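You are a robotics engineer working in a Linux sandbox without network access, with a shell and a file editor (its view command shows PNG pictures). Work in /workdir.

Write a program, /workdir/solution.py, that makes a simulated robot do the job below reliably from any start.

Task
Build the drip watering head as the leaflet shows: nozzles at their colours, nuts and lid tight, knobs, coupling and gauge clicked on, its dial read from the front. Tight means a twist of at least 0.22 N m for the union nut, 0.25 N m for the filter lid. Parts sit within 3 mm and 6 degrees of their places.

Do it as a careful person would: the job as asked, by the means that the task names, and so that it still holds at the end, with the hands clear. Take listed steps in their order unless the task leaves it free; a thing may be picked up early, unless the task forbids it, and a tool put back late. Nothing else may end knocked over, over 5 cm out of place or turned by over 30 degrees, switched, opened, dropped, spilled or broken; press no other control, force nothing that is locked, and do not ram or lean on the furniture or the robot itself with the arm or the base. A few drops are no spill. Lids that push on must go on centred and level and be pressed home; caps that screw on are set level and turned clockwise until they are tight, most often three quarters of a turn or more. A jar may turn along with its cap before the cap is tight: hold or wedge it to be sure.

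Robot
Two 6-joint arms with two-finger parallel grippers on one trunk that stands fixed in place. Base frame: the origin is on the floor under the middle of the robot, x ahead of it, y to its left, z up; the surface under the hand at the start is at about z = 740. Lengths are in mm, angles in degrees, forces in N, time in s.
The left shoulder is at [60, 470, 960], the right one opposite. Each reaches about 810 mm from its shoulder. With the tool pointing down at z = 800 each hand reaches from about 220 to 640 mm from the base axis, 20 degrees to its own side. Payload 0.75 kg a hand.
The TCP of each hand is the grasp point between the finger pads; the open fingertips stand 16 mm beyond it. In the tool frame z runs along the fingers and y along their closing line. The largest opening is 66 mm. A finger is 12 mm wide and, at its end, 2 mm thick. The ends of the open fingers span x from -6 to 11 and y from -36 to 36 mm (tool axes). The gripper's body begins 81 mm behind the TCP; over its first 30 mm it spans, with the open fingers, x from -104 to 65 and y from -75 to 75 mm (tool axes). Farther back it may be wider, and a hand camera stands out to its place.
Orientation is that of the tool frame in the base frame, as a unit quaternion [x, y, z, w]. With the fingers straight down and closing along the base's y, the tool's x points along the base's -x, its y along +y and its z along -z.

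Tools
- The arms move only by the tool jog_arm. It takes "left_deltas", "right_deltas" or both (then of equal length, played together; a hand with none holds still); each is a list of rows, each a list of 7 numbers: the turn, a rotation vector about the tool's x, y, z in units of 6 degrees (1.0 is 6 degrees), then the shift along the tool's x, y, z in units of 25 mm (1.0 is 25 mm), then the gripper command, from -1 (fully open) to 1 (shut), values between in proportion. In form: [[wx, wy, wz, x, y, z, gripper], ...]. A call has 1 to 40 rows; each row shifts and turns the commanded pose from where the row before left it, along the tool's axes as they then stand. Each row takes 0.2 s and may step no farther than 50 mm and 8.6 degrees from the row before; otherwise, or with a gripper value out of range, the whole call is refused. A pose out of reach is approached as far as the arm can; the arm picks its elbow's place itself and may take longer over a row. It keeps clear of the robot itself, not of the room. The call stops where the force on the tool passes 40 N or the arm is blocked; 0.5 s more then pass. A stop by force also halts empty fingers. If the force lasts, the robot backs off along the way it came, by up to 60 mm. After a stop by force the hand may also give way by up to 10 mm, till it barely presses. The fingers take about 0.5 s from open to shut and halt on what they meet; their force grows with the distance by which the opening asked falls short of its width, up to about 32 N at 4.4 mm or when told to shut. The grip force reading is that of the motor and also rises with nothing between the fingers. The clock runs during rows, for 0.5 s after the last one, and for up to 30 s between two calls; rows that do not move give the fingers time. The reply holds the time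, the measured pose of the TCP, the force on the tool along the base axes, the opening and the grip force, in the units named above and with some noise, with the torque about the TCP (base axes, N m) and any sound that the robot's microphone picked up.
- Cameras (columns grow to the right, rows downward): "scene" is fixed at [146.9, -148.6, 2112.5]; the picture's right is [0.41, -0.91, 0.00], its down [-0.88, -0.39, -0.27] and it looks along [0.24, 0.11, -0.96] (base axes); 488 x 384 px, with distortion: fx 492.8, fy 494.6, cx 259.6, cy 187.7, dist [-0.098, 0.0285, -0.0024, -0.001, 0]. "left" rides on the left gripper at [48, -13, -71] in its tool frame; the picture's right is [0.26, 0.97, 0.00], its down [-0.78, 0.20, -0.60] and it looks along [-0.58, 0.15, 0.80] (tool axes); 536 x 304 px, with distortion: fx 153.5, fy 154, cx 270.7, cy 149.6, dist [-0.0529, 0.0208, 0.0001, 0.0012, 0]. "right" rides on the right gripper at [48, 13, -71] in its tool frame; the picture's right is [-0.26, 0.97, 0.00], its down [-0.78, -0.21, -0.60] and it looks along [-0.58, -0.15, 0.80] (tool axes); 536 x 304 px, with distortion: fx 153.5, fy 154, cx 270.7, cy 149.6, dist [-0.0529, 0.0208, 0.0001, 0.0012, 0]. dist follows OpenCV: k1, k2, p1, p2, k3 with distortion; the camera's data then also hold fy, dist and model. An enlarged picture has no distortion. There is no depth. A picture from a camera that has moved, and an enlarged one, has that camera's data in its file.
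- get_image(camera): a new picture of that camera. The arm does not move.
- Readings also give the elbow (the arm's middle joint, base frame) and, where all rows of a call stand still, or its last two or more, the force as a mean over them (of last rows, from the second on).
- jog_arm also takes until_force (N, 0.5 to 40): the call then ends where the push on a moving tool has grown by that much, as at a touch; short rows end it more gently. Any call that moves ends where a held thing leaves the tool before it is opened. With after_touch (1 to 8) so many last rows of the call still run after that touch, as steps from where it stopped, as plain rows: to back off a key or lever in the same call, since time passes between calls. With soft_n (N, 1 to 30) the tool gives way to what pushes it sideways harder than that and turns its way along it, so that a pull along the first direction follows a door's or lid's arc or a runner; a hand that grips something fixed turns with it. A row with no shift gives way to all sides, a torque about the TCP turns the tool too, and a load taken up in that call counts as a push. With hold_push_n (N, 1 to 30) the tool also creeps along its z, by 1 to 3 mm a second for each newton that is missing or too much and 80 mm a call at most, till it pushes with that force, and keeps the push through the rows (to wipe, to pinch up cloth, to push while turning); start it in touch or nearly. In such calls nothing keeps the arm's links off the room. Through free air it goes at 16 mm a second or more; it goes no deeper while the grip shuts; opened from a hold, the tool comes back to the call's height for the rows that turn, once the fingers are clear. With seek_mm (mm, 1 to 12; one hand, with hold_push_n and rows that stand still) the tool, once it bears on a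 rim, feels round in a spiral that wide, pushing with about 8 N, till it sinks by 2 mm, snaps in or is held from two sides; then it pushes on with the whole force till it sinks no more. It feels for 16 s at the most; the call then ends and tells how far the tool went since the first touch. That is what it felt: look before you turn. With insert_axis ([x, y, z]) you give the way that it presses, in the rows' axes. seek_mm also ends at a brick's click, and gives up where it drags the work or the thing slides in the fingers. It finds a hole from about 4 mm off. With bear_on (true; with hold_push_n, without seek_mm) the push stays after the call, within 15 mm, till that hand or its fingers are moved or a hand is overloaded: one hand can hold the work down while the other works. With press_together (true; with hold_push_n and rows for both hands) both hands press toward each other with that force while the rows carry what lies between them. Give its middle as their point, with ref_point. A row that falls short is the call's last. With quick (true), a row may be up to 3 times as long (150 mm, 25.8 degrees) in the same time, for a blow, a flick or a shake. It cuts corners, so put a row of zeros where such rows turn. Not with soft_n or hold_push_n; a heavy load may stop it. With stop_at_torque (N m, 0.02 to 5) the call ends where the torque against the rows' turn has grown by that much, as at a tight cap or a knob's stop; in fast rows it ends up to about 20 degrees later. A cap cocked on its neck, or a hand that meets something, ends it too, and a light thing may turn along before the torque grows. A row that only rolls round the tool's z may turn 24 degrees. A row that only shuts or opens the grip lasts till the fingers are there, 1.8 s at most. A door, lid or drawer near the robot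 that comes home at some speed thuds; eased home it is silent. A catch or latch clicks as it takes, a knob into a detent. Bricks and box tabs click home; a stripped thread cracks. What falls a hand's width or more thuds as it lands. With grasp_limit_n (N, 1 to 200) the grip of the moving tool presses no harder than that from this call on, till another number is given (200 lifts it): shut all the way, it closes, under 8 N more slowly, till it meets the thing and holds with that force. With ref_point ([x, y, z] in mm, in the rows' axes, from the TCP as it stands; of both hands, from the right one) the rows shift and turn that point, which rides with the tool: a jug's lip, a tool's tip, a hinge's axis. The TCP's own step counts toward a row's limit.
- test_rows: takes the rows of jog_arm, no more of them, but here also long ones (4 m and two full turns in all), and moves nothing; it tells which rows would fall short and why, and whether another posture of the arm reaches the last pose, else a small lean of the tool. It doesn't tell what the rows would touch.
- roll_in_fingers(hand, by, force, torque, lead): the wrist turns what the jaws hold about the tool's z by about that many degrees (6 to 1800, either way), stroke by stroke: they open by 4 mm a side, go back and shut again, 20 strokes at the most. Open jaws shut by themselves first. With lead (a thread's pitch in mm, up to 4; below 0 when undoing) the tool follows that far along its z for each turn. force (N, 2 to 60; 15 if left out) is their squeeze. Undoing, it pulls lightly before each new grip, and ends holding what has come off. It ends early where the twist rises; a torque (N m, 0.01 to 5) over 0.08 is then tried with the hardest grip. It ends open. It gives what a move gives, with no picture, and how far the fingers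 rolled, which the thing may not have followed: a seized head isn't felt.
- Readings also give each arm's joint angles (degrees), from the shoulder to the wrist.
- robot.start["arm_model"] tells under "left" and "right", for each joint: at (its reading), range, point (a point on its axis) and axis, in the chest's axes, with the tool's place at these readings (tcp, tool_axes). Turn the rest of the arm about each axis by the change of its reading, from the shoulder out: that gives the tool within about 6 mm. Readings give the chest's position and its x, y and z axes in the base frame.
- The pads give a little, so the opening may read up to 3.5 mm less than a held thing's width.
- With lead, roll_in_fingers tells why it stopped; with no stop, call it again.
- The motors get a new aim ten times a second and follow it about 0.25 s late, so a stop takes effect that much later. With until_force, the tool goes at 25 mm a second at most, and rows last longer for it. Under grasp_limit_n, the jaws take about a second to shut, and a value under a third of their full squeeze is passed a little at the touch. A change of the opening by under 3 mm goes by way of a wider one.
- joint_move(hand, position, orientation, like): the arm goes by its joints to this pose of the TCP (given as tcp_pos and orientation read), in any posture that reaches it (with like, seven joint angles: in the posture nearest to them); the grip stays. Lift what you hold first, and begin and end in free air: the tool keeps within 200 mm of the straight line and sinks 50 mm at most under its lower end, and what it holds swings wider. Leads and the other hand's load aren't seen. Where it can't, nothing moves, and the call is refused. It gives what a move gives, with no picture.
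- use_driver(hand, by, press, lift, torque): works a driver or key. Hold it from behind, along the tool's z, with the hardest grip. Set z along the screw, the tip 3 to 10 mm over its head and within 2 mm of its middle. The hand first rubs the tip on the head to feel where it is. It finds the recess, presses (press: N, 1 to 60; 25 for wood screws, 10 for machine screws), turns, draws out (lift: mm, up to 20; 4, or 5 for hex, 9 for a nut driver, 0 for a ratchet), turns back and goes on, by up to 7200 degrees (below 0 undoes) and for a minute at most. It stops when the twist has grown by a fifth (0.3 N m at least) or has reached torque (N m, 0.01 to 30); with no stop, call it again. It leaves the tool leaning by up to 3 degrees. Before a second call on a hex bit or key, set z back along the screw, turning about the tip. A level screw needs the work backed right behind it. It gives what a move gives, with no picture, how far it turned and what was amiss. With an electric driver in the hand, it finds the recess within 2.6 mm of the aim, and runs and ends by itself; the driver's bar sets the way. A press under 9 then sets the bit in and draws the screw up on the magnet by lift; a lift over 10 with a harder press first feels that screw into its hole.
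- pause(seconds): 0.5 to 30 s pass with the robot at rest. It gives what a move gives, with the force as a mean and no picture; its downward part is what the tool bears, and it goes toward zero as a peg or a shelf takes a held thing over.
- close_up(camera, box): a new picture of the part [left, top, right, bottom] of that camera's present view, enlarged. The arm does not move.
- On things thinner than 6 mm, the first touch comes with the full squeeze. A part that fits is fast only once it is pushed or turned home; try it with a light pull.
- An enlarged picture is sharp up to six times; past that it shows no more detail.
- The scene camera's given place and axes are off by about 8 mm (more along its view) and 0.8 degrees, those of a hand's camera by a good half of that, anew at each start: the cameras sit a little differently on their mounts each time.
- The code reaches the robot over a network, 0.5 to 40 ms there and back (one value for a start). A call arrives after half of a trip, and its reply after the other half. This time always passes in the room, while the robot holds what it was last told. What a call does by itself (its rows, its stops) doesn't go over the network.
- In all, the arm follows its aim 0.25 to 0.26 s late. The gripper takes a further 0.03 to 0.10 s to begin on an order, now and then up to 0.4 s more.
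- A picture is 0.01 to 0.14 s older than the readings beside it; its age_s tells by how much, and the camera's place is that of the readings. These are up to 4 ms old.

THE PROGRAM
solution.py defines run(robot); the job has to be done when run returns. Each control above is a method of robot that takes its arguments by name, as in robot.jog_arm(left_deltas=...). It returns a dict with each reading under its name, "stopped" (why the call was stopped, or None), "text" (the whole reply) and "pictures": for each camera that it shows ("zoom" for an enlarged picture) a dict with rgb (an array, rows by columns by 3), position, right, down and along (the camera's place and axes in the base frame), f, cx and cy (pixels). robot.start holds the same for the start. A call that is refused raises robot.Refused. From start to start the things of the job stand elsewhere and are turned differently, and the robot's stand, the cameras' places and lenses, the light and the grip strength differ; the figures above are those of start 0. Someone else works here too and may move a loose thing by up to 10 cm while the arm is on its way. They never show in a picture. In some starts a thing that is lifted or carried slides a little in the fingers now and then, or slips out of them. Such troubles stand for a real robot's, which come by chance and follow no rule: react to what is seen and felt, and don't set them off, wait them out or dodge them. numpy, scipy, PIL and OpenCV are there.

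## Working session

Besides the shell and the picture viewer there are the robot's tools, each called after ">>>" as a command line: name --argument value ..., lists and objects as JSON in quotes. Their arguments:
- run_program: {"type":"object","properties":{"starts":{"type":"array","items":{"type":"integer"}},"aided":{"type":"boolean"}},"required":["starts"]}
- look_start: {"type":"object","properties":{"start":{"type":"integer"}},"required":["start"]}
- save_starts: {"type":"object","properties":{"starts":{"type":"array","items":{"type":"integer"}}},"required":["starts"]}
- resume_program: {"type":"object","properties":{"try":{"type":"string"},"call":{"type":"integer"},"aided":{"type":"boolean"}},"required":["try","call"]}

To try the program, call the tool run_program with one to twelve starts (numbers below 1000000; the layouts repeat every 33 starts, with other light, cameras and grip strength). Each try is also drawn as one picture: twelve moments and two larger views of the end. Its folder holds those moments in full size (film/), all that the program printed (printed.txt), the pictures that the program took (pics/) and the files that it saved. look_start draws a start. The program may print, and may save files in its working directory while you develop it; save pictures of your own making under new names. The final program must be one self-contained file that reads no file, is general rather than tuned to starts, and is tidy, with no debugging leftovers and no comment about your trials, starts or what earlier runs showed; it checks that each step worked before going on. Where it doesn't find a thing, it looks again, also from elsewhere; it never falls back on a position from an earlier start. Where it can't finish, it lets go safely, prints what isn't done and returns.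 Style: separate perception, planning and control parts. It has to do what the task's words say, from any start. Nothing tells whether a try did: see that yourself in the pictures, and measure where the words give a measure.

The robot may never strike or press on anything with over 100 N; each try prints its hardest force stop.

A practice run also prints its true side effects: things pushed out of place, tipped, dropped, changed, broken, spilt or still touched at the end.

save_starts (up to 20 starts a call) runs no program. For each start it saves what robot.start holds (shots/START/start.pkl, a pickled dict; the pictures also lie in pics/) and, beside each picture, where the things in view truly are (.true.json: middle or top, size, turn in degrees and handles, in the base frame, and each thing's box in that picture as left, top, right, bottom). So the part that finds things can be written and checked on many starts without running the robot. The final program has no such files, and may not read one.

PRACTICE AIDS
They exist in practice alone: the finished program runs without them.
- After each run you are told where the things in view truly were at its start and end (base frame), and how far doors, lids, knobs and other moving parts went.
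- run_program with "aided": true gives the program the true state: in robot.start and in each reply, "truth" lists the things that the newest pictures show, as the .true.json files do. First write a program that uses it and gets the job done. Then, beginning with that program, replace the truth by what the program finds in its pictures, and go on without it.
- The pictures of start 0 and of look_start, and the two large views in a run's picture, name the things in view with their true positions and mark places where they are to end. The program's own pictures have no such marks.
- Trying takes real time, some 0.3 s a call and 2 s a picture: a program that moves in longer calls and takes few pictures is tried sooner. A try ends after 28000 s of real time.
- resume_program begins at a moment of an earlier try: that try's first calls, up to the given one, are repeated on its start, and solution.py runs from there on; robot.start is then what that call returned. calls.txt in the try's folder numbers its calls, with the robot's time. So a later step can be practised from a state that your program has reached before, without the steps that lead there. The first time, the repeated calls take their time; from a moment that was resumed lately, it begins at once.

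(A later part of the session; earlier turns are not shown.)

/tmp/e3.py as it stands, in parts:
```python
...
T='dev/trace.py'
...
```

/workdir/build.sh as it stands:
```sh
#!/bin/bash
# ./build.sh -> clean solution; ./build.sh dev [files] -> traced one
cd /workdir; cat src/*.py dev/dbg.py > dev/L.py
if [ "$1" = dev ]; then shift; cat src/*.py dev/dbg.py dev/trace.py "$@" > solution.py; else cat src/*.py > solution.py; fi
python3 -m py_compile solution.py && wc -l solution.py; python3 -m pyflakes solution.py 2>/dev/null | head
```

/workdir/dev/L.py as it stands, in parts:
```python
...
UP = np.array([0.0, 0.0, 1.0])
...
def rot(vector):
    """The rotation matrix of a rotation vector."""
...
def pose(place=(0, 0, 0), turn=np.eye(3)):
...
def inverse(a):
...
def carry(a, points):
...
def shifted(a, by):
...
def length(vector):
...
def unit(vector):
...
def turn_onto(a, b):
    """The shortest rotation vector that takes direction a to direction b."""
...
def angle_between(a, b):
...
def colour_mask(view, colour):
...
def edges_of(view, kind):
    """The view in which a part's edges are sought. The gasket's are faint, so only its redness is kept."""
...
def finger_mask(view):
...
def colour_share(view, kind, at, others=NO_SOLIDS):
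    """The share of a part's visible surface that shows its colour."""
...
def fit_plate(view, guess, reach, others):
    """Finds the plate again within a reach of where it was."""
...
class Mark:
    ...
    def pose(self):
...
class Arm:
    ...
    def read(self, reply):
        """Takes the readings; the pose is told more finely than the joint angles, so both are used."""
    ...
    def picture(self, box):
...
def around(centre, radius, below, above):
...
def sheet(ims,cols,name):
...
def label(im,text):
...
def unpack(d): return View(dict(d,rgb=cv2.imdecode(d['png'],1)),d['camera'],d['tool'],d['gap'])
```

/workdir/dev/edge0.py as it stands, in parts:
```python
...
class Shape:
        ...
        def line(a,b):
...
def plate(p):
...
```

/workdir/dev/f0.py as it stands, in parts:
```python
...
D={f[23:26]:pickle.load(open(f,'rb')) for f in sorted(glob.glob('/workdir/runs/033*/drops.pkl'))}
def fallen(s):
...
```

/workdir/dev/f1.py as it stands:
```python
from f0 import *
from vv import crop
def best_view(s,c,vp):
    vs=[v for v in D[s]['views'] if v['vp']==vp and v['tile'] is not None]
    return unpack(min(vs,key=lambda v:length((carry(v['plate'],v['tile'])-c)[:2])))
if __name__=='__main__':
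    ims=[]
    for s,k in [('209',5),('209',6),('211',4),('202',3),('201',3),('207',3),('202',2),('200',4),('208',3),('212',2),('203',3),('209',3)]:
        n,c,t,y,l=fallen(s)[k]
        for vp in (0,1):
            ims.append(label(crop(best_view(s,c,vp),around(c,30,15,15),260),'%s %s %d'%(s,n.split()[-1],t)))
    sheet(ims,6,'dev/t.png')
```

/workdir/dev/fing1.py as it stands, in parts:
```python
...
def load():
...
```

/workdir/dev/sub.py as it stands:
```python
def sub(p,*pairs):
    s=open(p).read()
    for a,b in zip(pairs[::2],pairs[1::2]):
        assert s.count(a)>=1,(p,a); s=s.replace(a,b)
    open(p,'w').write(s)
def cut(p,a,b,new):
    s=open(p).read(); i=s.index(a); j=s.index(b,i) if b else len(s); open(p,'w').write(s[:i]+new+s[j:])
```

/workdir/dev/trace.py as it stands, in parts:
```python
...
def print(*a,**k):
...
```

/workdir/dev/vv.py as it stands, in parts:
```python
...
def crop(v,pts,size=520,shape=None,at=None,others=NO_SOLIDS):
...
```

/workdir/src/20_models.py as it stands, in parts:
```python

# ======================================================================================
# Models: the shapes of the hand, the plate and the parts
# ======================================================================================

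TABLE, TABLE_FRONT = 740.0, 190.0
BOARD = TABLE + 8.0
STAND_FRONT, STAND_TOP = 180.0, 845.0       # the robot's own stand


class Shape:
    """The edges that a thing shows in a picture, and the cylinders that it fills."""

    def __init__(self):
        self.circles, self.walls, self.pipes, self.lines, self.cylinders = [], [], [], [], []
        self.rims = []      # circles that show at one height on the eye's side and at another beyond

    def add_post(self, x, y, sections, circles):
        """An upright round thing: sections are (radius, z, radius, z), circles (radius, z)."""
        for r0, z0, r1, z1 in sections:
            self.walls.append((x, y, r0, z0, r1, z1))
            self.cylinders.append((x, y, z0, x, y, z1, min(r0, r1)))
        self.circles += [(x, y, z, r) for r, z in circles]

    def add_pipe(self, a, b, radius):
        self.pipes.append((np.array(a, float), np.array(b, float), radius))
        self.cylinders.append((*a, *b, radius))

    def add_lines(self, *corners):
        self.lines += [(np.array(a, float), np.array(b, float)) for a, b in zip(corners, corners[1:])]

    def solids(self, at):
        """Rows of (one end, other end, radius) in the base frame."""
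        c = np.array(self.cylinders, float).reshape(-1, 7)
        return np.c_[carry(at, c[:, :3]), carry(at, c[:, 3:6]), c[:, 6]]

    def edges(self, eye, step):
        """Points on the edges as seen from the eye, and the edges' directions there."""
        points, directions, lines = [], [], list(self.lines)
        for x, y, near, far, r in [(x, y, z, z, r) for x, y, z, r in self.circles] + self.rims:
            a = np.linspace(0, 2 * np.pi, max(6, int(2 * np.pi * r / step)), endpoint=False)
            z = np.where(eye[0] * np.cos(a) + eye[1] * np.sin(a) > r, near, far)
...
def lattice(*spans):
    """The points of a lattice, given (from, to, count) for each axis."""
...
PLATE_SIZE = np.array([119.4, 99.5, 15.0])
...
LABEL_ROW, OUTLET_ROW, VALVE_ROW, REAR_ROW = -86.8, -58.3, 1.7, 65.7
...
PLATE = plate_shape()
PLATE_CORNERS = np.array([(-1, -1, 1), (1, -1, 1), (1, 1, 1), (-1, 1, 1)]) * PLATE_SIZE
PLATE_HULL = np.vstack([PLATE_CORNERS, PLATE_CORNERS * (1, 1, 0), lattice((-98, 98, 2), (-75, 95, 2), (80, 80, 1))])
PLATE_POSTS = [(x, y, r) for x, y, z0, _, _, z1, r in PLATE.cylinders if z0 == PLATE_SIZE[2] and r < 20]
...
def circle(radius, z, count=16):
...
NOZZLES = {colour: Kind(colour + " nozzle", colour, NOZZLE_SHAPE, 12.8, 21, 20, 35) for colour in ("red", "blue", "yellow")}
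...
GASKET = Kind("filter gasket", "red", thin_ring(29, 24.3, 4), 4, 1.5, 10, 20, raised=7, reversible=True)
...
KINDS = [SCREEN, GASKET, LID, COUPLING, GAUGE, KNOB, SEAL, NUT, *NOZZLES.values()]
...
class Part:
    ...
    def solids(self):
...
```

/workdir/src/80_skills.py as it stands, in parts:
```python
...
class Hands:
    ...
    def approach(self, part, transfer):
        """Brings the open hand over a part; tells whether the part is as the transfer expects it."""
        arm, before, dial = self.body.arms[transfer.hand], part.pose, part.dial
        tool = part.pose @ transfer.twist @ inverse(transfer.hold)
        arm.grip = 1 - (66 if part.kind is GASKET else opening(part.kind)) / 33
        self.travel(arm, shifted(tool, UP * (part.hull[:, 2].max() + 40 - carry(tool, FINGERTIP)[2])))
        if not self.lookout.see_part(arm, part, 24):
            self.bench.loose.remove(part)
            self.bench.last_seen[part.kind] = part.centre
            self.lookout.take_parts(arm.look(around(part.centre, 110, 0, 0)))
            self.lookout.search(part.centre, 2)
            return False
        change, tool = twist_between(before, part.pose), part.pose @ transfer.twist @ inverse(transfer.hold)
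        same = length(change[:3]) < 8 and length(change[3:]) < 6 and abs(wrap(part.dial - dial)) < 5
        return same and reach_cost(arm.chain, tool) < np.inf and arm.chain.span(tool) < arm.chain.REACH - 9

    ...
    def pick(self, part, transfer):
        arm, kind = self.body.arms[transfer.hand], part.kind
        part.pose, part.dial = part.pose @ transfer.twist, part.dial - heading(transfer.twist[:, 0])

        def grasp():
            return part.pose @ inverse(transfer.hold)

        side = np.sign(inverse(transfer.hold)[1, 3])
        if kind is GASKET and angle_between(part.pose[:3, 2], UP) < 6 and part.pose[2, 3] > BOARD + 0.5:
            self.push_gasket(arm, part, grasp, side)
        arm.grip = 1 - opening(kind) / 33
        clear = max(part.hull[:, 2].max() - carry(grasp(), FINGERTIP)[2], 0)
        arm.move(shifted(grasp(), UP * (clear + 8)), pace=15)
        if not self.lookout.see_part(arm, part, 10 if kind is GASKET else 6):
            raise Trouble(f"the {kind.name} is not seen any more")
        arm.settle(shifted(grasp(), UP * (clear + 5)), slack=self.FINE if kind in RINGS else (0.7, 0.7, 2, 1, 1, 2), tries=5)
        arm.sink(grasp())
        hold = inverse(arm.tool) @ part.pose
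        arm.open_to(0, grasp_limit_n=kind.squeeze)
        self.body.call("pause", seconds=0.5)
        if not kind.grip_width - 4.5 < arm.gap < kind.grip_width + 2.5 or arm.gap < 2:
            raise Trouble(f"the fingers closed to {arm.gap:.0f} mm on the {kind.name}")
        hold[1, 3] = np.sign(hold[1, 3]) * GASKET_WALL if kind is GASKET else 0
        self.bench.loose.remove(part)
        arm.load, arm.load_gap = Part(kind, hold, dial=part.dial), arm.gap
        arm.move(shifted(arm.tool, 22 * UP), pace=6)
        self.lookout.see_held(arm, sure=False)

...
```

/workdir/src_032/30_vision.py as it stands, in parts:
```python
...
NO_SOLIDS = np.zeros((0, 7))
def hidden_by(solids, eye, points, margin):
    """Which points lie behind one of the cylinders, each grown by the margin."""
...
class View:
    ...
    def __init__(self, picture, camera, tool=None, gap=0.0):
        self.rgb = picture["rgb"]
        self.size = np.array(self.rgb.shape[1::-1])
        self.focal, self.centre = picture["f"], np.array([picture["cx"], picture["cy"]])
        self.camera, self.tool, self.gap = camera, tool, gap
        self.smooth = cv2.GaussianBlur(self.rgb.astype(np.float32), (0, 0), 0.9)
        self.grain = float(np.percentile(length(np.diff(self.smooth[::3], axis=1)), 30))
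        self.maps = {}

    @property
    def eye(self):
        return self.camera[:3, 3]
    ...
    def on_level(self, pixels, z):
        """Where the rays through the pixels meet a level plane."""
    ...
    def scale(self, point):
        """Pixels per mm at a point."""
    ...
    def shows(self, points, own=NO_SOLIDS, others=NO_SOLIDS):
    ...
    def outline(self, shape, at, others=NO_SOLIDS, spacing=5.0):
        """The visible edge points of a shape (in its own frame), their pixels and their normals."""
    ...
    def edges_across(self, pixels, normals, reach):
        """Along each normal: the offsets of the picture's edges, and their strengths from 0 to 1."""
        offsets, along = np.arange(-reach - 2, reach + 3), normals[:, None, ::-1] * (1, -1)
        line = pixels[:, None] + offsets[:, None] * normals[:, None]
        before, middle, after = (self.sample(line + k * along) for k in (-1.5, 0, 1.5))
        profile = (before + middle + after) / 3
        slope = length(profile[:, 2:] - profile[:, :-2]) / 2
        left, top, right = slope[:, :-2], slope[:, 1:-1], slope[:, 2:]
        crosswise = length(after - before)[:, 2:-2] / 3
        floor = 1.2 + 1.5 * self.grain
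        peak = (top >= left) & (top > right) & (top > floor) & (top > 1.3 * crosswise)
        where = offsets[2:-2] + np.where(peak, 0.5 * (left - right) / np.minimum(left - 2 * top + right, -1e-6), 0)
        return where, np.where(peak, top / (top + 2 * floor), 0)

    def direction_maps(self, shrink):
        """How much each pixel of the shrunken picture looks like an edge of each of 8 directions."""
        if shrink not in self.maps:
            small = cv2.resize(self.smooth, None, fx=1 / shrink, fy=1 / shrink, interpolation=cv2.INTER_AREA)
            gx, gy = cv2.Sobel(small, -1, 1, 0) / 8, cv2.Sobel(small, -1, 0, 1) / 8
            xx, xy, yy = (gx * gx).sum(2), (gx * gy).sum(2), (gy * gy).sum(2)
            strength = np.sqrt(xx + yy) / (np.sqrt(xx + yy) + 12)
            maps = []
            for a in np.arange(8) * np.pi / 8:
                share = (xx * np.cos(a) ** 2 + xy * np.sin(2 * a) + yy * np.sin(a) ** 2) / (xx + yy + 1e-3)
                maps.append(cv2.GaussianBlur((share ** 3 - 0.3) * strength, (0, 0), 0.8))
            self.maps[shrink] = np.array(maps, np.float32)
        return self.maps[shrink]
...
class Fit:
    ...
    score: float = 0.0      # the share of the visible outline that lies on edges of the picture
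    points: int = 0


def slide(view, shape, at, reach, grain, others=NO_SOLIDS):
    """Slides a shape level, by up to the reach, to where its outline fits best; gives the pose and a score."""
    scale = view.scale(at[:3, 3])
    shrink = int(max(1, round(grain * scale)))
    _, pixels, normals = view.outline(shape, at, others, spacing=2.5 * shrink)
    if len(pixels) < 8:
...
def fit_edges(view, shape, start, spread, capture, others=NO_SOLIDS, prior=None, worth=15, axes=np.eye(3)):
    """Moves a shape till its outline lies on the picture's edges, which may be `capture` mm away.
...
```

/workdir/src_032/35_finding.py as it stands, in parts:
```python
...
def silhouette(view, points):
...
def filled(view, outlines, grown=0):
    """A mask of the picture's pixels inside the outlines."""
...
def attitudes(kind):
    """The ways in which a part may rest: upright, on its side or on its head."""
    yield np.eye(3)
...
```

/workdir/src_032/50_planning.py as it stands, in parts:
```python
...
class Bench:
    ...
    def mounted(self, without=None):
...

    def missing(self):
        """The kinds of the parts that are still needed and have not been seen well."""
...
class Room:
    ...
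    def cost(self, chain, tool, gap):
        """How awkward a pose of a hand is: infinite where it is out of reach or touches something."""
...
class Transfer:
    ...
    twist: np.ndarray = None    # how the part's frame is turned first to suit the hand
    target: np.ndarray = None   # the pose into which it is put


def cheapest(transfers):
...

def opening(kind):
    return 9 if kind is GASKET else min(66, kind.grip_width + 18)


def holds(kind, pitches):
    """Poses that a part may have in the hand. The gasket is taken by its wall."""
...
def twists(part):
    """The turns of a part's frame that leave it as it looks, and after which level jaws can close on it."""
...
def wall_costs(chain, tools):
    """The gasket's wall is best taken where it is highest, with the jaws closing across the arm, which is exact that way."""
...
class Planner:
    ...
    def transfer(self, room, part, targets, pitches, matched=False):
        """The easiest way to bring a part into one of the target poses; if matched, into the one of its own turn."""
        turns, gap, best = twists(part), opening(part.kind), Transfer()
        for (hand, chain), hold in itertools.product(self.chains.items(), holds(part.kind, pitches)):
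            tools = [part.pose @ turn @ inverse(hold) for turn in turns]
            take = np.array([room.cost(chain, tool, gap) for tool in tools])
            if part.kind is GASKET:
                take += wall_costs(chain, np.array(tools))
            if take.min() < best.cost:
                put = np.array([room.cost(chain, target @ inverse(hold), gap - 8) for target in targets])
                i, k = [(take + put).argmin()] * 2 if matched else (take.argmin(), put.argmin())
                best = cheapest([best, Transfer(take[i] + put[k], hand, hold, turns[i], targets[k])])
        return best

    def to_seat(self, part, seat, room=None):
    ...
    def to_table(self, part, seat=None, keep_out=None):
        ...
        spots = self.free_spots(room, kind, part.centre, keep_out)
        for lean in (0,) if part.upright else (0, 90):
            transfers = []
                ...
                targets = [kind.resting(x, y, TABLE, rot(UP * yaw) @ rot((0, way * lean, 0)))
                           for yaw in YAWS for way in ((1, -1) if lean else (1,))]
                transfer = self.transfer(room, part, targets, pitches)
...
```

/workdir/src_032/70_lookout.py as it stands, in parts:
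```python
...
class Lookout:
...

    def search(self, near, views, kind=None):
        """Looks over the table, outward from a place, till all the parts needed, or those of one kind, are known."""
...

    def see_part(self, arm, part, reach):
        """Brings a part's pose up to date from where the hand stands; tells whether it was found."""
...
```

```bash
cd /workdir && cp -r src src_033 && cat > /tmp/e1.py <<'EOF'
exec(open('dev/sub.py').read())
sub('src/30_vision.py',
"""        self.maps = {}

    @property
    def eye(self):""",
"""        self.heeded = np.ones(self.rgb.shape[:2], np.float32)       # the pixels whose edges count
        self.maps = {}

    @property
    def eye(self):""",
"""        peak = (top >= left) & (top > right) & (top > floor) & (top > 1.3 * crosswise)
""",
"""        heeded = cv2.remap(self.heeded, line[:, 2:-2].astype(np.float32), None, cv2.INTER_NEAREST) > 0
        peak = (top >= left) & (top > right) & (top > floor) & (top > 1.3 * crosswise) & heeded
""",
"""            small = cv2.resize(self.smooth, None, fx=1 / shrink, fy=1 / shrink, interpolation=cv2.INTER_AREA)
""",
"""            small, heeded = (cv2.resize(image, None, fx=1 / shrink, fy=1 / shrink, interpolation=cv2.INTER_AREA)
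                             for image in (self.smooth, self.heeded))
""",
"strength = np.sqrt(xx + yy) / (np.sqrt(xx + yy) + 12)", "strength = heeded * np.sqrt(xx + yy) / (np.sqrt(xx + yy) + 12)")
EOF
python3 /tmp/e1.py && ./build.sh dev && cat > dev/f3.py <<'EOF'
from f1 import *
KN={k.name:k for k in KINDS}
def any_attitude(kind):
    step = np.degrees(7 / max(kind.radius, kind.height / 2))
    last = 90 if kind.reversible else 180
    for tilt in np.linspace(0, last, round(90 / step) * last // 90 + 1):
        for yaw in np.linspace(0, 360, max(1, round(360 / step * np.sin(np.radians(tilt)))), endpoint=False):
            yield rot(UP * yaw) @ rot((0, tilt, 0))

class Clutter:
    def __init__(self, view, kind, plate, parts):
        self.view, self.kind, self.edges = view, kind, copy.copy(edges_of(view, kind))
        self.solids = np.vstack([PLATE.solids(plate)] + [part.solids for part in parts])
        heeded = cv2.dilate(colour_mask(view, kind.colour).astype(np.uint8), np.ones((7, 7))) & ~finger_mask(view)
        for shape, at in [(PLATE, plate)] + [(part.kind.shape, part.pose) for part in parts]:
            for pixel in view.outline(shape, at, spacing=2)[1]:
                cv2.circle(heeded, pixel.round().astype(int), 2, 0, -1)
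        self.edges.heeded, self.edges.maps = heeded.astype(np.float32), {}

    def guesses(self, centres, reach):
        kind=self.kind
        return sorted((slide(self.edges, kind.shape, pose(centre - turn @ kind.middle, turn), reach, 1.3)
                       for centre in centres for turn in any_attitude(kind)), key=lambda guess: -guess[1])

    def fit(self, start, eye, spread, capture):
        ray = unit(carry(start, self.kind.middle) - eye)
        fit = fit_edges(self.edges, self.kind.shape, start, spread, capture, self.solids, worth=25, axes=rot(turn_onto(-UP, ray)))
        whole = len(self.view.outline(self.kind.shape, fit.pose)[0])
        fit.score *= min(1, colour_share(self.view, self.kind, fit.pose, self.solids) / 0.6) * min(1, fit.points / (0.6 * whole + 1))
        return fit

    def candidates(self):
        view, kind, found = self.view, self.kind, []
        pixels = [np.array((x, y)) * view.size for x in (0.2, 0.5, 0.8) for y in (0.28, 0.72)]
        guesses = self.guesses([view.on_level(pixel, TABLE + z) for pixel in pixels for z in (15, 42)], 45)
        chosen=[]
        for at, score in guesses:
            px=view.pixels(carry(at,kind.middle))
            if sum(length(px-q)<kind.radius*view.scale(at[:3,3])*0.6 for _,q in chosen)<5: chosen.append((at,px))
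            if len(chosen)>=20: break
        fits=sorted((self.fit(at, view.eye, [6,6,12,15,15,15], 3) for at,_ in chosen),key=lambda f:-f.score)
        for f in fits:
            px=view.pixels(carry(f.pose,kind.middle))
            if all(length(px-view.pixels(carry(g.pose,kind.middle)))>8*view.scale(f.pose[:3,3]) for g in found): found.append(f)
        return found

def fit_pair(a, b, first):
    kind = a.kind
    centres = [a.view.on_level(a.view.pixels(carry(first.pose, kind.middle)), TABLE + z) for z in range(5, 80, 14)]
    starts = [at for at, _ in b.guesses(centres, 7)[:8]] + [shifted(first.pose, c - carry(first.pose, kind.middle)) for c in centres]
    if not kind.reversible: starts += [at @ pose(2 * kind.middle, rot((180, 0, 0))) for at in starts[:3]]
    fits = []
    for at in starts:
        scores=[]
        for one, other, capture in ((b, a, 4), (a, b, 2.5), (b, a, 1.2)):
            fit = one.fit(at, other.view.eye, [1.5, 1.5, 10, 8, 8, 8], capture); at = fit.pose; scores.append(fit)
        last = a.fit(at, b.view.eye, [.6,.6,.6,1,1,1], 0.8)
        fits.append(Fit(at, np.sqrt(last.score * fit.score), last.points + fit.points))
    return max(fits, key=lambda fit: fit.score)

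def tile(s,c,vp):
    vs=[v for v in D[s]['views'] if v['vp']==vp and v['tile'] is not None]
    if not vs: return None,None
    d=min(vs,key=lambda v:length((carry(v['plate'],v['tile'])-c)[:2])); v=unpack(d)
    f=fit_plate(v,d['plate'],2.5,NO_SOLIDS); P=f.pose if f.score>.55 and f.points>60 else d['plate']
    P0=D[s]['views'][0]['plate']; T=P0@inverse(P); v.camera=T@v.camera; v.tool=T@v.tool
    return v,P0
if __name__=='__main__':
  ims=[]; OUT={}
  for s in sys.argv[1].split(','):
    for j,(n,c,t,y,l) in enumerate(fallen(s)):
        kind=KN[n]
        if length(l[:2]-(0,65.7))<20: continue
        vs=[tile(s,c,vp) for vp in range(4)]; vs=[(v,P) for v,P in vs if v is not None and v.shows(around(c,kind.radius,5,5)).all()]
        if len(vs)<2: print(s,n,l.round(),'unseen'); continue
        a=vs[0]; b=max(vs[1:],key=lambda v:-abs(35-angle_between(v[0].eye-c,a[0].eye-c)))
        t0=time.time(); A,B=Clutter(a[0],kind,a[1],[]),Clutter(b[0],kind,b[1],[])
        cands=A.candidates(); t1=time.time(); res=[]
        def lat(f): d=carry(f.pose,kind.middle)-c; ray=unit(c-a[0].eye); return length(d-ray*(d@ray))
        best=None
        for f in cands[:3]:
            if f.score<.25: break
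            g=fit_pair(A,B,f); e=length(carry(g.pose,kind.middle)-c)
            res.append('%s%.2f>%.2f'%('*' if lat(f)<6 else '',f.score,g.score)+(' e%.0f t%d'%(e,angle_between(g.pose[:3,2],UP)) if lat(f)<6 else ''))
            if best is None or g.score>best.score: best=g
        if best: OUT[s,j]=(n,best.pose,best.score,c)
        print(s,n.split()[-1],l.round(),'t%d'%t,'a%d'%angle_between(b[0].eye-c,a[0].eye-c),' | '.join(res),'%.1f/%.1fs'%(t1-t0,time.time()-t1),flush=True)
  pickle.dump(OUT,open('dev/f3%s.pkl'%sys.argv[2],'wb'))
EOF
export OMP_NUM_THREADS=1 OPENBLAS_NUM_THREADS=1; (python3 dev/f3.py 200,201,202,203,205 a > /tmp/a.txt 2>&1 & python3 dev/f3.py 207,208,209,211,212 b > /tmp/b.txt 2>&1; wait); cat /tmp/a.txt /tmp/b.txt
```

```text
2429 solution.py
200 seal [56. 34. 19.] t0 a19 *0.67>0.75 e3 t0 0.6/0.6s
200 gasket [-92.  -2.  37.] t39 a14 *0.86>0.85 e7 t38 2.6/1.2s
200 knob [-115.  -50.   27.] t0 a19 0.81>0.00 | *0.76>0.91 e4 t2 | 0.42>0.90 1.1/2.2s
200 nut [ 31. -20.  36.] t114 a22 *0.76>0.72 e3 t113 | 0.71>0.36 | 0.70>0.42 1.4/3.0s
200 knob [ 30. -48.  31.] t85 a21 *0.66>0.58 e5 t101 | 0.66>0.41 0.9/2.2s
201 nozzle [-90. 129.   9.] t98 a15 1.00>0.00 | *0.63>0.97 e18 t144 | 0.62>0.61 2.3/4.0s
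201 seal [-27. -35.  19.] t0 a22 *0.83>0.78 e5 t3 | 0.81>0.00 | 0.74>0.00 0.5/1.3s
201 nut [49. 28. 24.] t180 a22 *0.92>0.85 e5 t178 | 0.71>0.58 | 0.69>0.53 1.7/3.5s
202 nozzle [-27. 134.   9.] t98 a18 *0.93>0.00 e12 t12 | 0.65>0.00 | 0.27>0.00 2.0/3.4s
202 seal [-25. -32.  19.] t0 a24 *0.89>0.87 e3 t2 | 0.33>0.85 | 0.33>0.94 0.4/1.7s
202 knob [-66.  33.  31.] t85 a22 *0.82>0.70 e4 t94 | 0.49>0.57 | 0.47>0.70 0.9/2.8s
202 union nut [-99. -92.  25.] unseen
203 seal [-25. -51.  18.] t0 a21 *0.77>0.75 e6 t9 | 0.31>0.90 0.5/1.3s
203 nozzle [-55.  46.  38.] t53 a20 *0.78>0.70 e7 t54 | *0.62>0.68 e6 t54 | 0.59>0.55 2.1/4.8s
203 gasket [75. 64. 30.] t26 a19 *0.81>0.72 e6 t24 1.8/1.2s
203 nut [ 16. -26.  46.] t90 a24 0.88>0.88 | 0.83>0.00 | 0.70>0.52 1.4/2.9s
203 nut [108. -54.  24.] t0 a14 *0.83>0.85 e4 t1 | 0.65>0.00 | 0.64>0.54 1.5/3.3s
203 knob [-105.   16.   27.] t0 a14 *0.69>0.68 e5 t2 | 0.39>0.68 | 0.38>0.72 1.1/2.9s
205 rubber seal [101.  33.  19.] unseen
205 gasket [51. 35. 47.] t121 a15 *0.49>0.57 e2 t59 2.0/1.5s
205 nut [-41.  87.  35.] t90 a21 0.66>0.44 | 0.64>0.43 | 0.42>0.49 1.4/3.6s
205 valve knob [ 73. -51.  69.] unseen
207 seal [-101.  -18.   17.] t0 a14 *0.93>0.70 e3 t108 | 0.90>0.00 | 0.62>0.00 0.5/1.2s
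207 screen [46. 37. 29.] t90 a21 0.88>0.00 | *0.77>0.81 e4 t90 | 0.58>0.80 2.9/3.6s
207 union nut [-158. -100.    7.] unseen
207 union nut [ -17. -123.    7.] unseen
208 blue nozzle [  72. -126.    7.] unseen
208 seal [-21.  22.  18.] t0 a23 0.98>0.48 | 0.86>0.57 | 0.83>0.86 0.6/1.8s
208 nut [132.  65.  16.] t139 a14 0.92>0.89 | 0.77>0.44 | 0.54>0.47 1.5/3.7s
208 pressure gauge [-18. 154.  18.] unseen
209 seal [-102.  -62.   18.] t0 a21 0.66>0.35 | 0.58>0.00 | 0.45>0.46 0.7/1.5s
209 nozzle [ 20. -69.  24.] t98 a31 0.55>0.75 | 0.34>0.16 | 0.28>0.25 2.3/4.9s
209 screen [143.  13.  26.] t101 a13 *0.69>0.77 e4 t78 | 0.59>0.59 | 0.52>0.77 2.3/4.0s
209 nut [-96. 118.  18.] t90 a21 *0.82>0.79 e3 t90 | 0.75>0.60 | 0.74>0.30 1.3/3.3s
209 nut [-57. 146.   8.] t0 a18 *0.97>0.99 e3 t0 | 0.85>0.54 | 0.56>0.99 1.4/3.6s
209 knob [-52. -79.  26.] t180 a16 *0.85>0.81 e5 t2 | 0.59>0.83 0.9/2.1s
209 filter lid [ 147. -111.   23.] unseen
211 seal [41. 56. 39.] t116 a22 *0.53>0.82 e3 t115 0.4/0.5s
211 union nut [-52. -78.  25.] unseen
211 nut [38. 32. 25.] t180 a22 *0.98>0.94 e2 t178 | 0.79>0.60 | 0.69>0.64 1.5/3.3s
211 knob [105. -27.  26.] t0 a14 0.93>0.65 | *0.68>0.76 e4 t1 | 0.53>0.61 0.9/2.8s
211 filter lid [139.  19.  24.] unseen
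212 seal [-82.  37.  18.] t180 a18 0.67>0.43 | *0.60>0.57 e7 t89 | 0.44>0.43 0.5/1.8s
212 screen [59. 32. 30.] t90 a21 *0.75>0.77 e3 t89 | 0.45>0.40 | 0.45>0.28 2.1/4.8s
212 nut [-54.  25.  35.] t121 a20 0.83>0.62 | 0.77>0.61 | 0.77>0.55 1.6/3.9s
212 knob [-107. -132.   15.] t85 a14 *0.66>0.60 e6 t97 | 0.36>0.64 | 0.30>0.64 1.1/3.3s
212 knob [ 38. -70.  26.] t0 a21 *0.89>0.84 e5 t4 1.0/1.0s
```

```bash
cd /workdir && cat > dev/f4.py <<'EOF'
from f3 import *
O={**pickle.load(open('dev/f3a.pkl','rb')),**pickle.load(open('dev/f3b.pkl','rb'))}
ims=[]
for s,name,x in [('201','nozzle',-90),('202','nozzle',-27),('207','seal',-101),('209','seal',-102),('209','nozzle',20),('209','knob',-52),('212','seal',-82),('212','nut',-54),('205','nut',-41),('208','seal',-21),('203','nut',16),('208','nut',132)]:
    j,(n,c,t,y,l)=next((j,f) for j,f in enumerate(fallen(s)) if name in f[0] and abs(f[4][0]-x)<1.5)
    vs=[tile(s,c,vp) for vp in range(4)]; vs=[(v,P) for v,P in vs if v is not None and v.shows(around(c,KN[n].radius,5,5)).all()]
    a=vs[0]; b=max(vs[1:],key=lambda v:-abs(35-angle_between(v[0].eye-c,a[0].eye-c)))
    for v,P in (a,b): ims.append(label(crop(v,around(c,32,15,15),250,KN[n].shape,O[s,j][1],PLATE.solids(P)),'%s %s %d %.2f'%(s,name,t,O[s,j][2])))
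sheet(ims,6,'dev/t.png')
EOF
python3 dev/f4.py
```

```text
(no output)
```

View /workdir/dev/t.png

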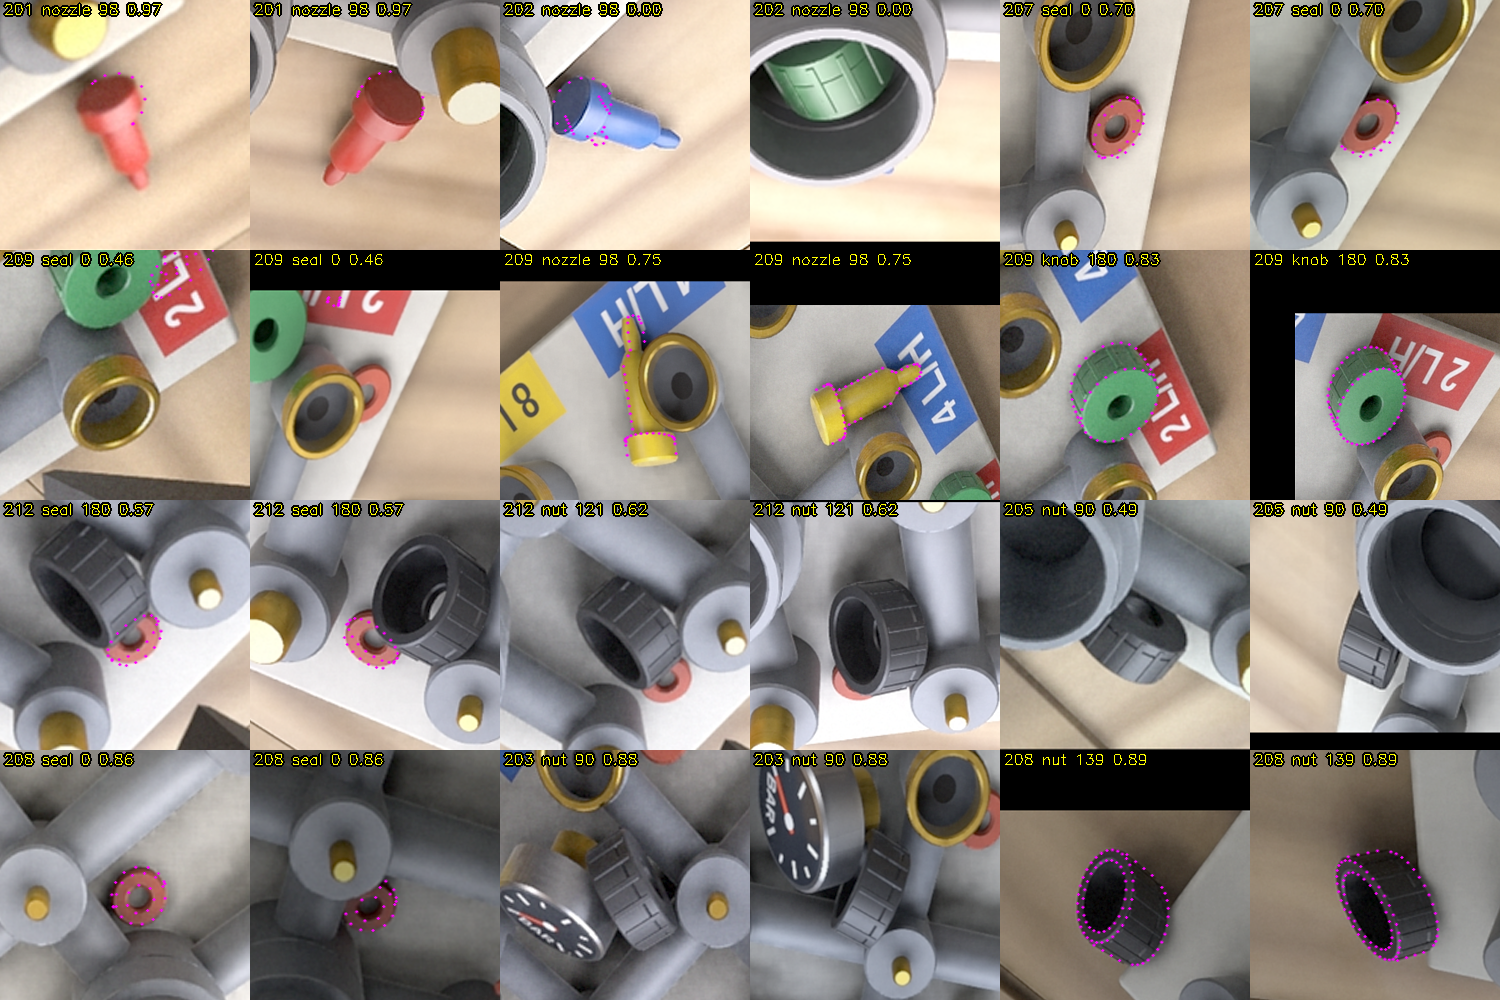

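```bash
cd /workdir && cat > /tmp/e2.py <<'EOF'
exec(open('dev/sub.py').read())
sub('dev/f3.py',
"fits=sorted((self.fit(at, view.eye, [6,6,12,15,15,15], 3) for at,_ in chosen),key=lambda f:-f.score)",
"fits=sorted((self.fit(at, view.eye, [6,6,12,15,15,15], 3) for at,_ in chosen),key=lambda f:-ev(f))",
"def any_attitude","def ev(f): return np.sqrt(f.points)*(f.score-0.35)\ndef any_attitude",
"return max(fits, key=lambda fit: fit.score)","return max(fits, key=ev)",
"if best is None or g.score>best.score","if best is None or ev(g)>ev(best)",
"lat(f)<6","lat(f)<9",
"""        return sorted((slide(self.edges, kind.shape, pose(centre - turn @ kind.middle, turn), reach, 1.3)
                       for centre in centres for turn in any_attitude(kind)), key=lambda guess: -guess[1])""",
"""        g=[slide(self.edges, kind.shape, pose(centre - turn @ kind.middle, turn), reach, 1.3) for centre in centres for turn in any_attitude(kind)]
        g.sort(key=lambda guess: -guess[1])
        return sorted(g[:80], key=lambda guess: -guess[1]*np.sqrt(len(kind.shape.edges(carry(inverse(guess[0]),self.view.eye),3)[0][:0])+len(self.view.outline(kind.shape,guess[0])[0])))""")
EOF
python3 /tmp/e2.py; export OMP_NUM_THREADS=1 OPENBLAS_NUM_THREADS=1; (python3 dev/f3.py 200,201,202,203,205 a > /tmp/a.txt 2>&1 & python3 dev/f3.py 207,208,209,211,212 b > /tmp/b.txt 2>&1; wait); cat /tmp/a.txt /tmp/b.txt | grep -v unseen | sed 's/ [0-9.]*\/[0-9.]*s$//'
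```

```text
200 seal [56. 34. 19.] t0 a19 *0.65>0.74 e2 t0
200 gasket [-92.  -2.  37.] t39 a14 *0.86>0.85 e7 t38
200 knob [-115.  -50.   27.] t0 a19 0.81>0.00 | *0.76>0.91 e4 t2 | *0.34>0.91 e4 t2
200 nut [ 31. -20.  36.] t114 a22 *0.76>0.72 e3 t113 | 0.70>0.42 | 0.67>0.42
200 knob [ 30. -48.  31.] t85 a21 *0.66>0.58 e5 t101 | 0.66>0.39
201 nozzle [-90. 129.   9.] t98 a15 1.00>0.00 | *0.63>0.70 e3 t92
201 seal [-27. -35.  19.] t0 a22 *0.83>0.78 e5 t3 | 0.81>0.00 | 0.64>0.00
201 nut [49. 28. 24.] t180 a22 *0.92>0.85 e5 t178 | 0.71>0.58 | 0.64>0.00
202 nozzle [-27. 134.   9.] t98 a18 *0.93>0.00 e21 t164 | 0.65>0.00 | *0.27>0.00 e27 t161
202 seal [-25. -32.  19.] t0 a24 *0.85>0.87 e3 t2 | *0.33>0.87 e3 t2 | *0.33>0.86 e3 t2
202 knob [-66.  33.  31.] t85 a22 *0.82>0.70 e5 t94 | 0.49>0.57 | 0.47>0.52
203 seal [-25. -51.  18.] t0 a21 *0.73>0.75 e7 t9 | 0.31>0.74
203 nozzle [-55.  46.  38.] t53 a20 *0.78>0.70 e7 t54 | *0.62>0.67 e5 t54 | 0.59>0.55
203 gasket [75. 64. 30.] t26 a19 *0.81>0.72 e6 t24
203 nut [ 16. -26.  46.] t90 a24 0.70>0.43 | 0.71>0.00 | 0.71>0.60
203 nut [108. -54.  24.] t0 a14 0.65>0.00 | 0.61>0.00 | 0.60>0.00
203 knob [-105.   16.   27.] t0 a14 *0.67>0.68 e5 t3 | 0.42>0.65 | 0.38>0.72
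205 gasket [51. 35. 47.] t121 a15 *0.49>0.59 e2 t59
205 nut [-41.  87.  35.] t90 a21 0.70>0.42 | 0.66>0.41 | 0.43>0.42
207 seal [-101.  -18.   17.] t0 a14 *0.93>0.72 e7 t1 | 0.86>0.00 | 0.27>0.73
207 screen [46. 37. 29.] t90 a21 0.88>0.00 | *0.75>0.79 e4 t90 | 0.58>0.78
208 seal [-21.  22.  18.] t0 a23 0.98>0.48 | 0.85>0.57 | *0.83>0.86 e9 t2
208 nut [132.  65.  16.] t139 a14 0.92>0.89 | 0.77>0.44 | 0.69>0.43
209 seal [-102.  -62.   18.] t0 a21 0.66>0.35 | 0.58>0.00 | 0.45>0.46
209 nozzle [ 20. -69.  24.] t98 a31 0.51>0.18 | *0.56>0.74 e5 t104 | *0.41>0.66 e7 t107
209 screen [143.  13.  26.] t101 a13 *0.68>0.77 e4 t79 | 0.68>0.59 | 0.50>0.46
209 nut [-96. 118.  18.] t90 a21 *0.82>0.79 e3 t90 | 0.74>0.36 | 0.78>0.61
209 nut [-57. 146.   8.] t0 a18 0.85>0.54 | *0.97>0.99 e3 t0 | 0.55>0.48
209 knob [-52. -79.  26.] t180 a16 *0.85>0.77 e5 t177 | 0.59>0.83
211 seal [41. 56. 39.] t116 a22 *0.53>0.82 e3 t115
211 nut [38. 32. 25.] t180 a22 *0.91>0.93 e2 t178 | 0.71>0.45 | 0.70>0.76
211 knob [105. -27.  26.] t0 a14 *0.78>0.77 e6 t1 | 0.60>0.65 | 0.49>0.41
212 seal [-82.  37.  18.] t180 a18 0.67>0.43 | *0.60>0.57 e7 t89 | 0.44>0.43
212 screen [59. 32. 30.] t90 a21 *0.75>0.77 e3 t89 | 0.45>0.30 | *0.45>0.40 e27 t20
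212 nut [-54.  25.  35.] t121 a20 0.83>0.61 | 0.77>0.61 | 0.74>0.69
212 knob [-107. -132.   15.] t85 a14 *0.66>0.63 e19 t98 | *0.36>0.64 e5 t82 | *0.30>0.62 e5 t82
212 knob [ 38. -70.  26.] t0 a21 *0.85>0.88 e5 t8
```

```bash
cd /workdir && cat > /tmp/e3.py <<'EOF'
exec(open('dev/sub.py').read())
sub('src/30_vision.py',
"""    points: int = 0

""","""    points: int = 0

    @property
    def evidence(self):
        \"\"\"Tells a whole outline from one that explains only a piece of the thing.\"\"\"
        return (self.score - 0.35) * np.sqrt(self.points)

""")
sub('src/35_finding.py','"""The ways in which a part may rest: upright, on its side or on its head."""','"""The ways in which a part may be laid out: upright or on its side."""')
open('src/37_fallen.py','w').write('''

# ======================================================================================
# Perception: a part that has fallen
# ======================================================================================

def any_attitude(kind):
    """Turns that cover all the ways in which a part may come to lie among other things."""
    step, last = np.degrees(7 / max(kind.radius, kind.height / 2)), 90 if kind.reversible else 180
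    for tilt in np.linspace(0, last, round(90 / step) * last // 90 + 1):
        for yaw in np.linspace(0, 360, max(1, round(360 / step * np.sin(np.radians(tilt)))), endpoint=False):
            yield rot(UP * yaw) @ rot((0, tilt, 0))


class Clutter:
    """A view in which only those edges count that have a part's colour and belong to no known thing."""

    def __init__(self, view, kind, bench):
        self.view, self.kind, self.edges = view, kind, copy.copy(edges_of(view, kind))
        self.solids = np.vstack([bench.solids(), PLATE.solids(bench.plate.pose)])
        known = filled(view, [silhouette(view, hull) for hull in bench.patches(kind.colour)], grown=4) | finger_mask(view)
        heeded = cv2.dilate(colour_mask(view, kind.colour).astype(np.uint8), np.ones((7, 7))) & ~known
        for pixel in view.outline(PLATE, bench.plate.pose, spacing=2)[1]:
            cv2.circle(heeded, pixel.round().astype(int), 2, 0, -1)
        self.edges.heeded, self.edges.maps = heeded.astype(np.float32), {}

    def guesses(self, centres, reach):
        """Poses within a reach of the centres, the likeliest first."""
        shape, middle = self.kind.shape, self.kind.middle
        slid = [slide(self.edges, shape, pose(centre - turn @ middle, turn), reach, 1.3)
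                for centre in centres for turn in any_attitude(self.kind)]
        slid = sorted(slid, key=lambda guess: -guess[1])[:80]
        return [at for at, score in sorted(slid, key=lambda guess: -guess[1] * len(self.view.outline(shape, guess[0])[0]) ** 0.5)]

    def fit(self, start, eye, spread, capture):
        """Fits the part's outline; the spread is given across and along the ray from an eye."""
        view, kind = self.view, self.kind
        axes = rot(turn_onto(-UP, unit(start[:3, 3] - eye)))
        fit = fit_edges(self.edges, kind.shape, start, spread, capture, self.solids, worth=25, axes=axes)
        fit.score *= min(1, colour_share(view, kind, fit.pose, self.solids) / 0.6)
        fit.score *= min(1, fit.points / (0.6 * len(view.outline(kind.shape, fit.pose)[0]) + 1))
        return fit

    def pixel(self, at):
        return self.view.pixels(carry(at, self.kind.middle))

    def apart(self, poses, most):
        """The poses, of which so many at most are kept for each place in the picture."""
        kept = []
        for at in poses:
            near = 0.7 * self.kind.radius * self.view.scale(at[:3, 3])
            if sum(length(self.pixel(at) - self.pixel(other)) < near for other in kept) < most:
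                kept.append(at)
        return kept

    def candidates(self):
        """The poses in which the part may be lying in this view, the likeliest first."""
        pixels = lattice((0.2, 0.8, 3), (0.28, 0.72, 2)) * self.view.size
        guesses = self.guesses(np.vstack([self.view.on_level(pixels, TABLE + z) for z in (15, 42)]), 45)
        fits = [self.fit(at, self.view.eye, [6, 6, 12, 15, 15, 15], 3) for at in self.apart(guesses, 5)[:20]]
        return self.apart([fit.pose for fit in sorted(fits, key=lambda fit: -fit.evidence) if fit.score > 0.45], 1)

    def confirm(self, candidate, second):
        """The pose near a candidate's ray that best fits both this view and a second one."""
        kind, fits = self.kind, [Fit(candidate)]
        centres = [self.view.on_level(self.pixel(candidate), TABLE + z) for z in range(5, 80, 14)]
        starts = second.guesses(centres, 7)[:8] + [pose(centre - candidate[:3, :3] @ kind.middle, candidate[:3, :3])
                                                   for centre in centres]
        for at in starts + [start @ pose(2 * kind.middle, rot((180, 0, 0))) for start in starts[:3]]:
            for one, other, capture in ((second, self, 4), (self, second, 2.5), (second, self, 1.2)):
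                there = one.fit(at, other.view.eye, [1.5, 1.5, 10, 8, 8, 8], capture)
                at = there.pose
            here = self.fit(at, second.view.eye, [0.6, 0.6, 0.6, 1, 1, 1], 0.8)
            inner = carry(at, kind.middle + (kind.hull - kind.middle) * (1 if kind is GASKET else 0.7))
            buried = hidden_by(self.solids, at[:3, 3] + 2000 * UP, inner, -2) | (inner[:, 2] < TABLE - 5)
            if buried.mean() < 0.15:
                fits.append(Fit(at, np.sqrt(here.score * there.score), here.points + there.points))
        return max(fits, key=lambda fit: fit.evidence)
''')
sub('src/50_planning.py',
"""    def missing(self):""",
"""    def patches(self, colour):
        \"\"\"Sets of points that bound the known parts and the label of a colour.\"\"\"
        labels = [carry(self.plate.pose, LABEL_CORNERS + (seat.x, 0, 0)) for seat in self.seats if seat.kind is NOZZLES.get(colour)]
        return labels + [part.hull for part in self.loose + self.mounted() if part.kind.colour == colour]

    def missing(self):""",
"""    target: np.ndarray = None   # the pose into which it is put
""","""    target: np.ndarray = None   # the pose into which it is put
    gap: float = None           # how far the fingers are opened to take it
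""",
"""def opening(kind):
    return 9 if kind is GASKET else min(66, kind.grip_width + 18)
""","""def opening(kind, play=18):
    return 9 if kind is GASKET else min(66, kind.grip_width + play)
""",
"""        turns, gap, best = twists(part), opening(part.kind), Transfer()
        for (hand, chain), hold in itertools.product(self.chains.items(), holds(part.kind, pitches)):
            tools = [part.pose @ turn @ inverse(hold) for turn in turns]
            take = np.array([room.cost(chain, tool, gap) for tool in tools])
            if part.kind is GASKET:
                take += wall_costs(chain, np.array(tools))
            if take.min() < best.cost:
                put = np.array([room.cost(chain, target @ inverse(hold), gap - 8) for target in targets])
                i, k = [(take + put).argmin()] * 2 if matched else (take.argmin(), put.argmin())
                best = cheapest([best, Transfer(take[i] + put[k], hand, hold, turns[i], targets[k])])
        return best
""","""        turns, best = twists(part), Transfer()
        for gap, narrow in ((opening(part.kind), 0), (opening(part.kind, 7), 8)):
            if best.cost < np.inf:
                break
            for (hand, chain), hold in itertools.product(self.chains.items(), holds(part.kind, pitches)):
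                tools = [part.pose @ turn @ inverse(hold) for turn in turns]
                take = np.array([room.cost(chain, tool, gap) for tool in tools]) + narrow
                if part.kind is GASKET:
                    take += wall_costs(chain, np.array(tools))
                if take.min() < best.cost:
                    put = np.array([room.cost(chain, target @ inverse(hold), opening(part.kind) - 8) for target in targets])
                    i, k = [(take + put).argmin()] * 2 if matched else (take.argmin(), put.argmin())
                    best = cheapest([best, Transfer(take[i] + put[k], hand, hold, turns[i], targets[k], gap)])
        return best
""",
"for lean in (0,) if part.upright else (0, 90):","for lean in (0,) if part.upright else (0, 90, 180):",
"for way in ((1, -1) if lean else (1,))]","for way in ((1, -1) if lean == 90 else (1,))]")
sub('src/20_models.py',"PLATE_HULL =","LABEL_CORNERS = lattice((-28, 28, 2), (LABEL_ROW - 10, LABEL_ROW + 10, 2), (PLATE_SIZE[2], PLATE_SIZE[2], 1))\nPLATE_HULL =")
sub('src/80_skills.py',"(66 if part.kind is GASKET else opening(part.kind))","(66 if part.kind is GASKET else transfer.gap)","arm.grip = 1 - opening(kind) / 33","arm.grip = 1 - transfer.gap / 33")
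cut('src/70_lookout.py',"    def search(self, near","    def see_part(",'''    def sweep(self, near, distance, pitch, turn, others=NO_SOLIDS):
        """Views that cover the table, outward from a place, each with the arm that took it."""
        arm, width = None, 0.7 * distance if distance > 300 else 0.48 * distance
        cells = lattice((220, 730, 18), (-570, 570, 39), (BOARD + 10, BOARD + 10, 1))
        cells = cells[np.argsort(length((cells - near)[:, :2]) + 400 * (cells[:, 1] * near[1] < -60 * abs(near[1])))]
''')
EOF
echo
```

```text
(no output)
```

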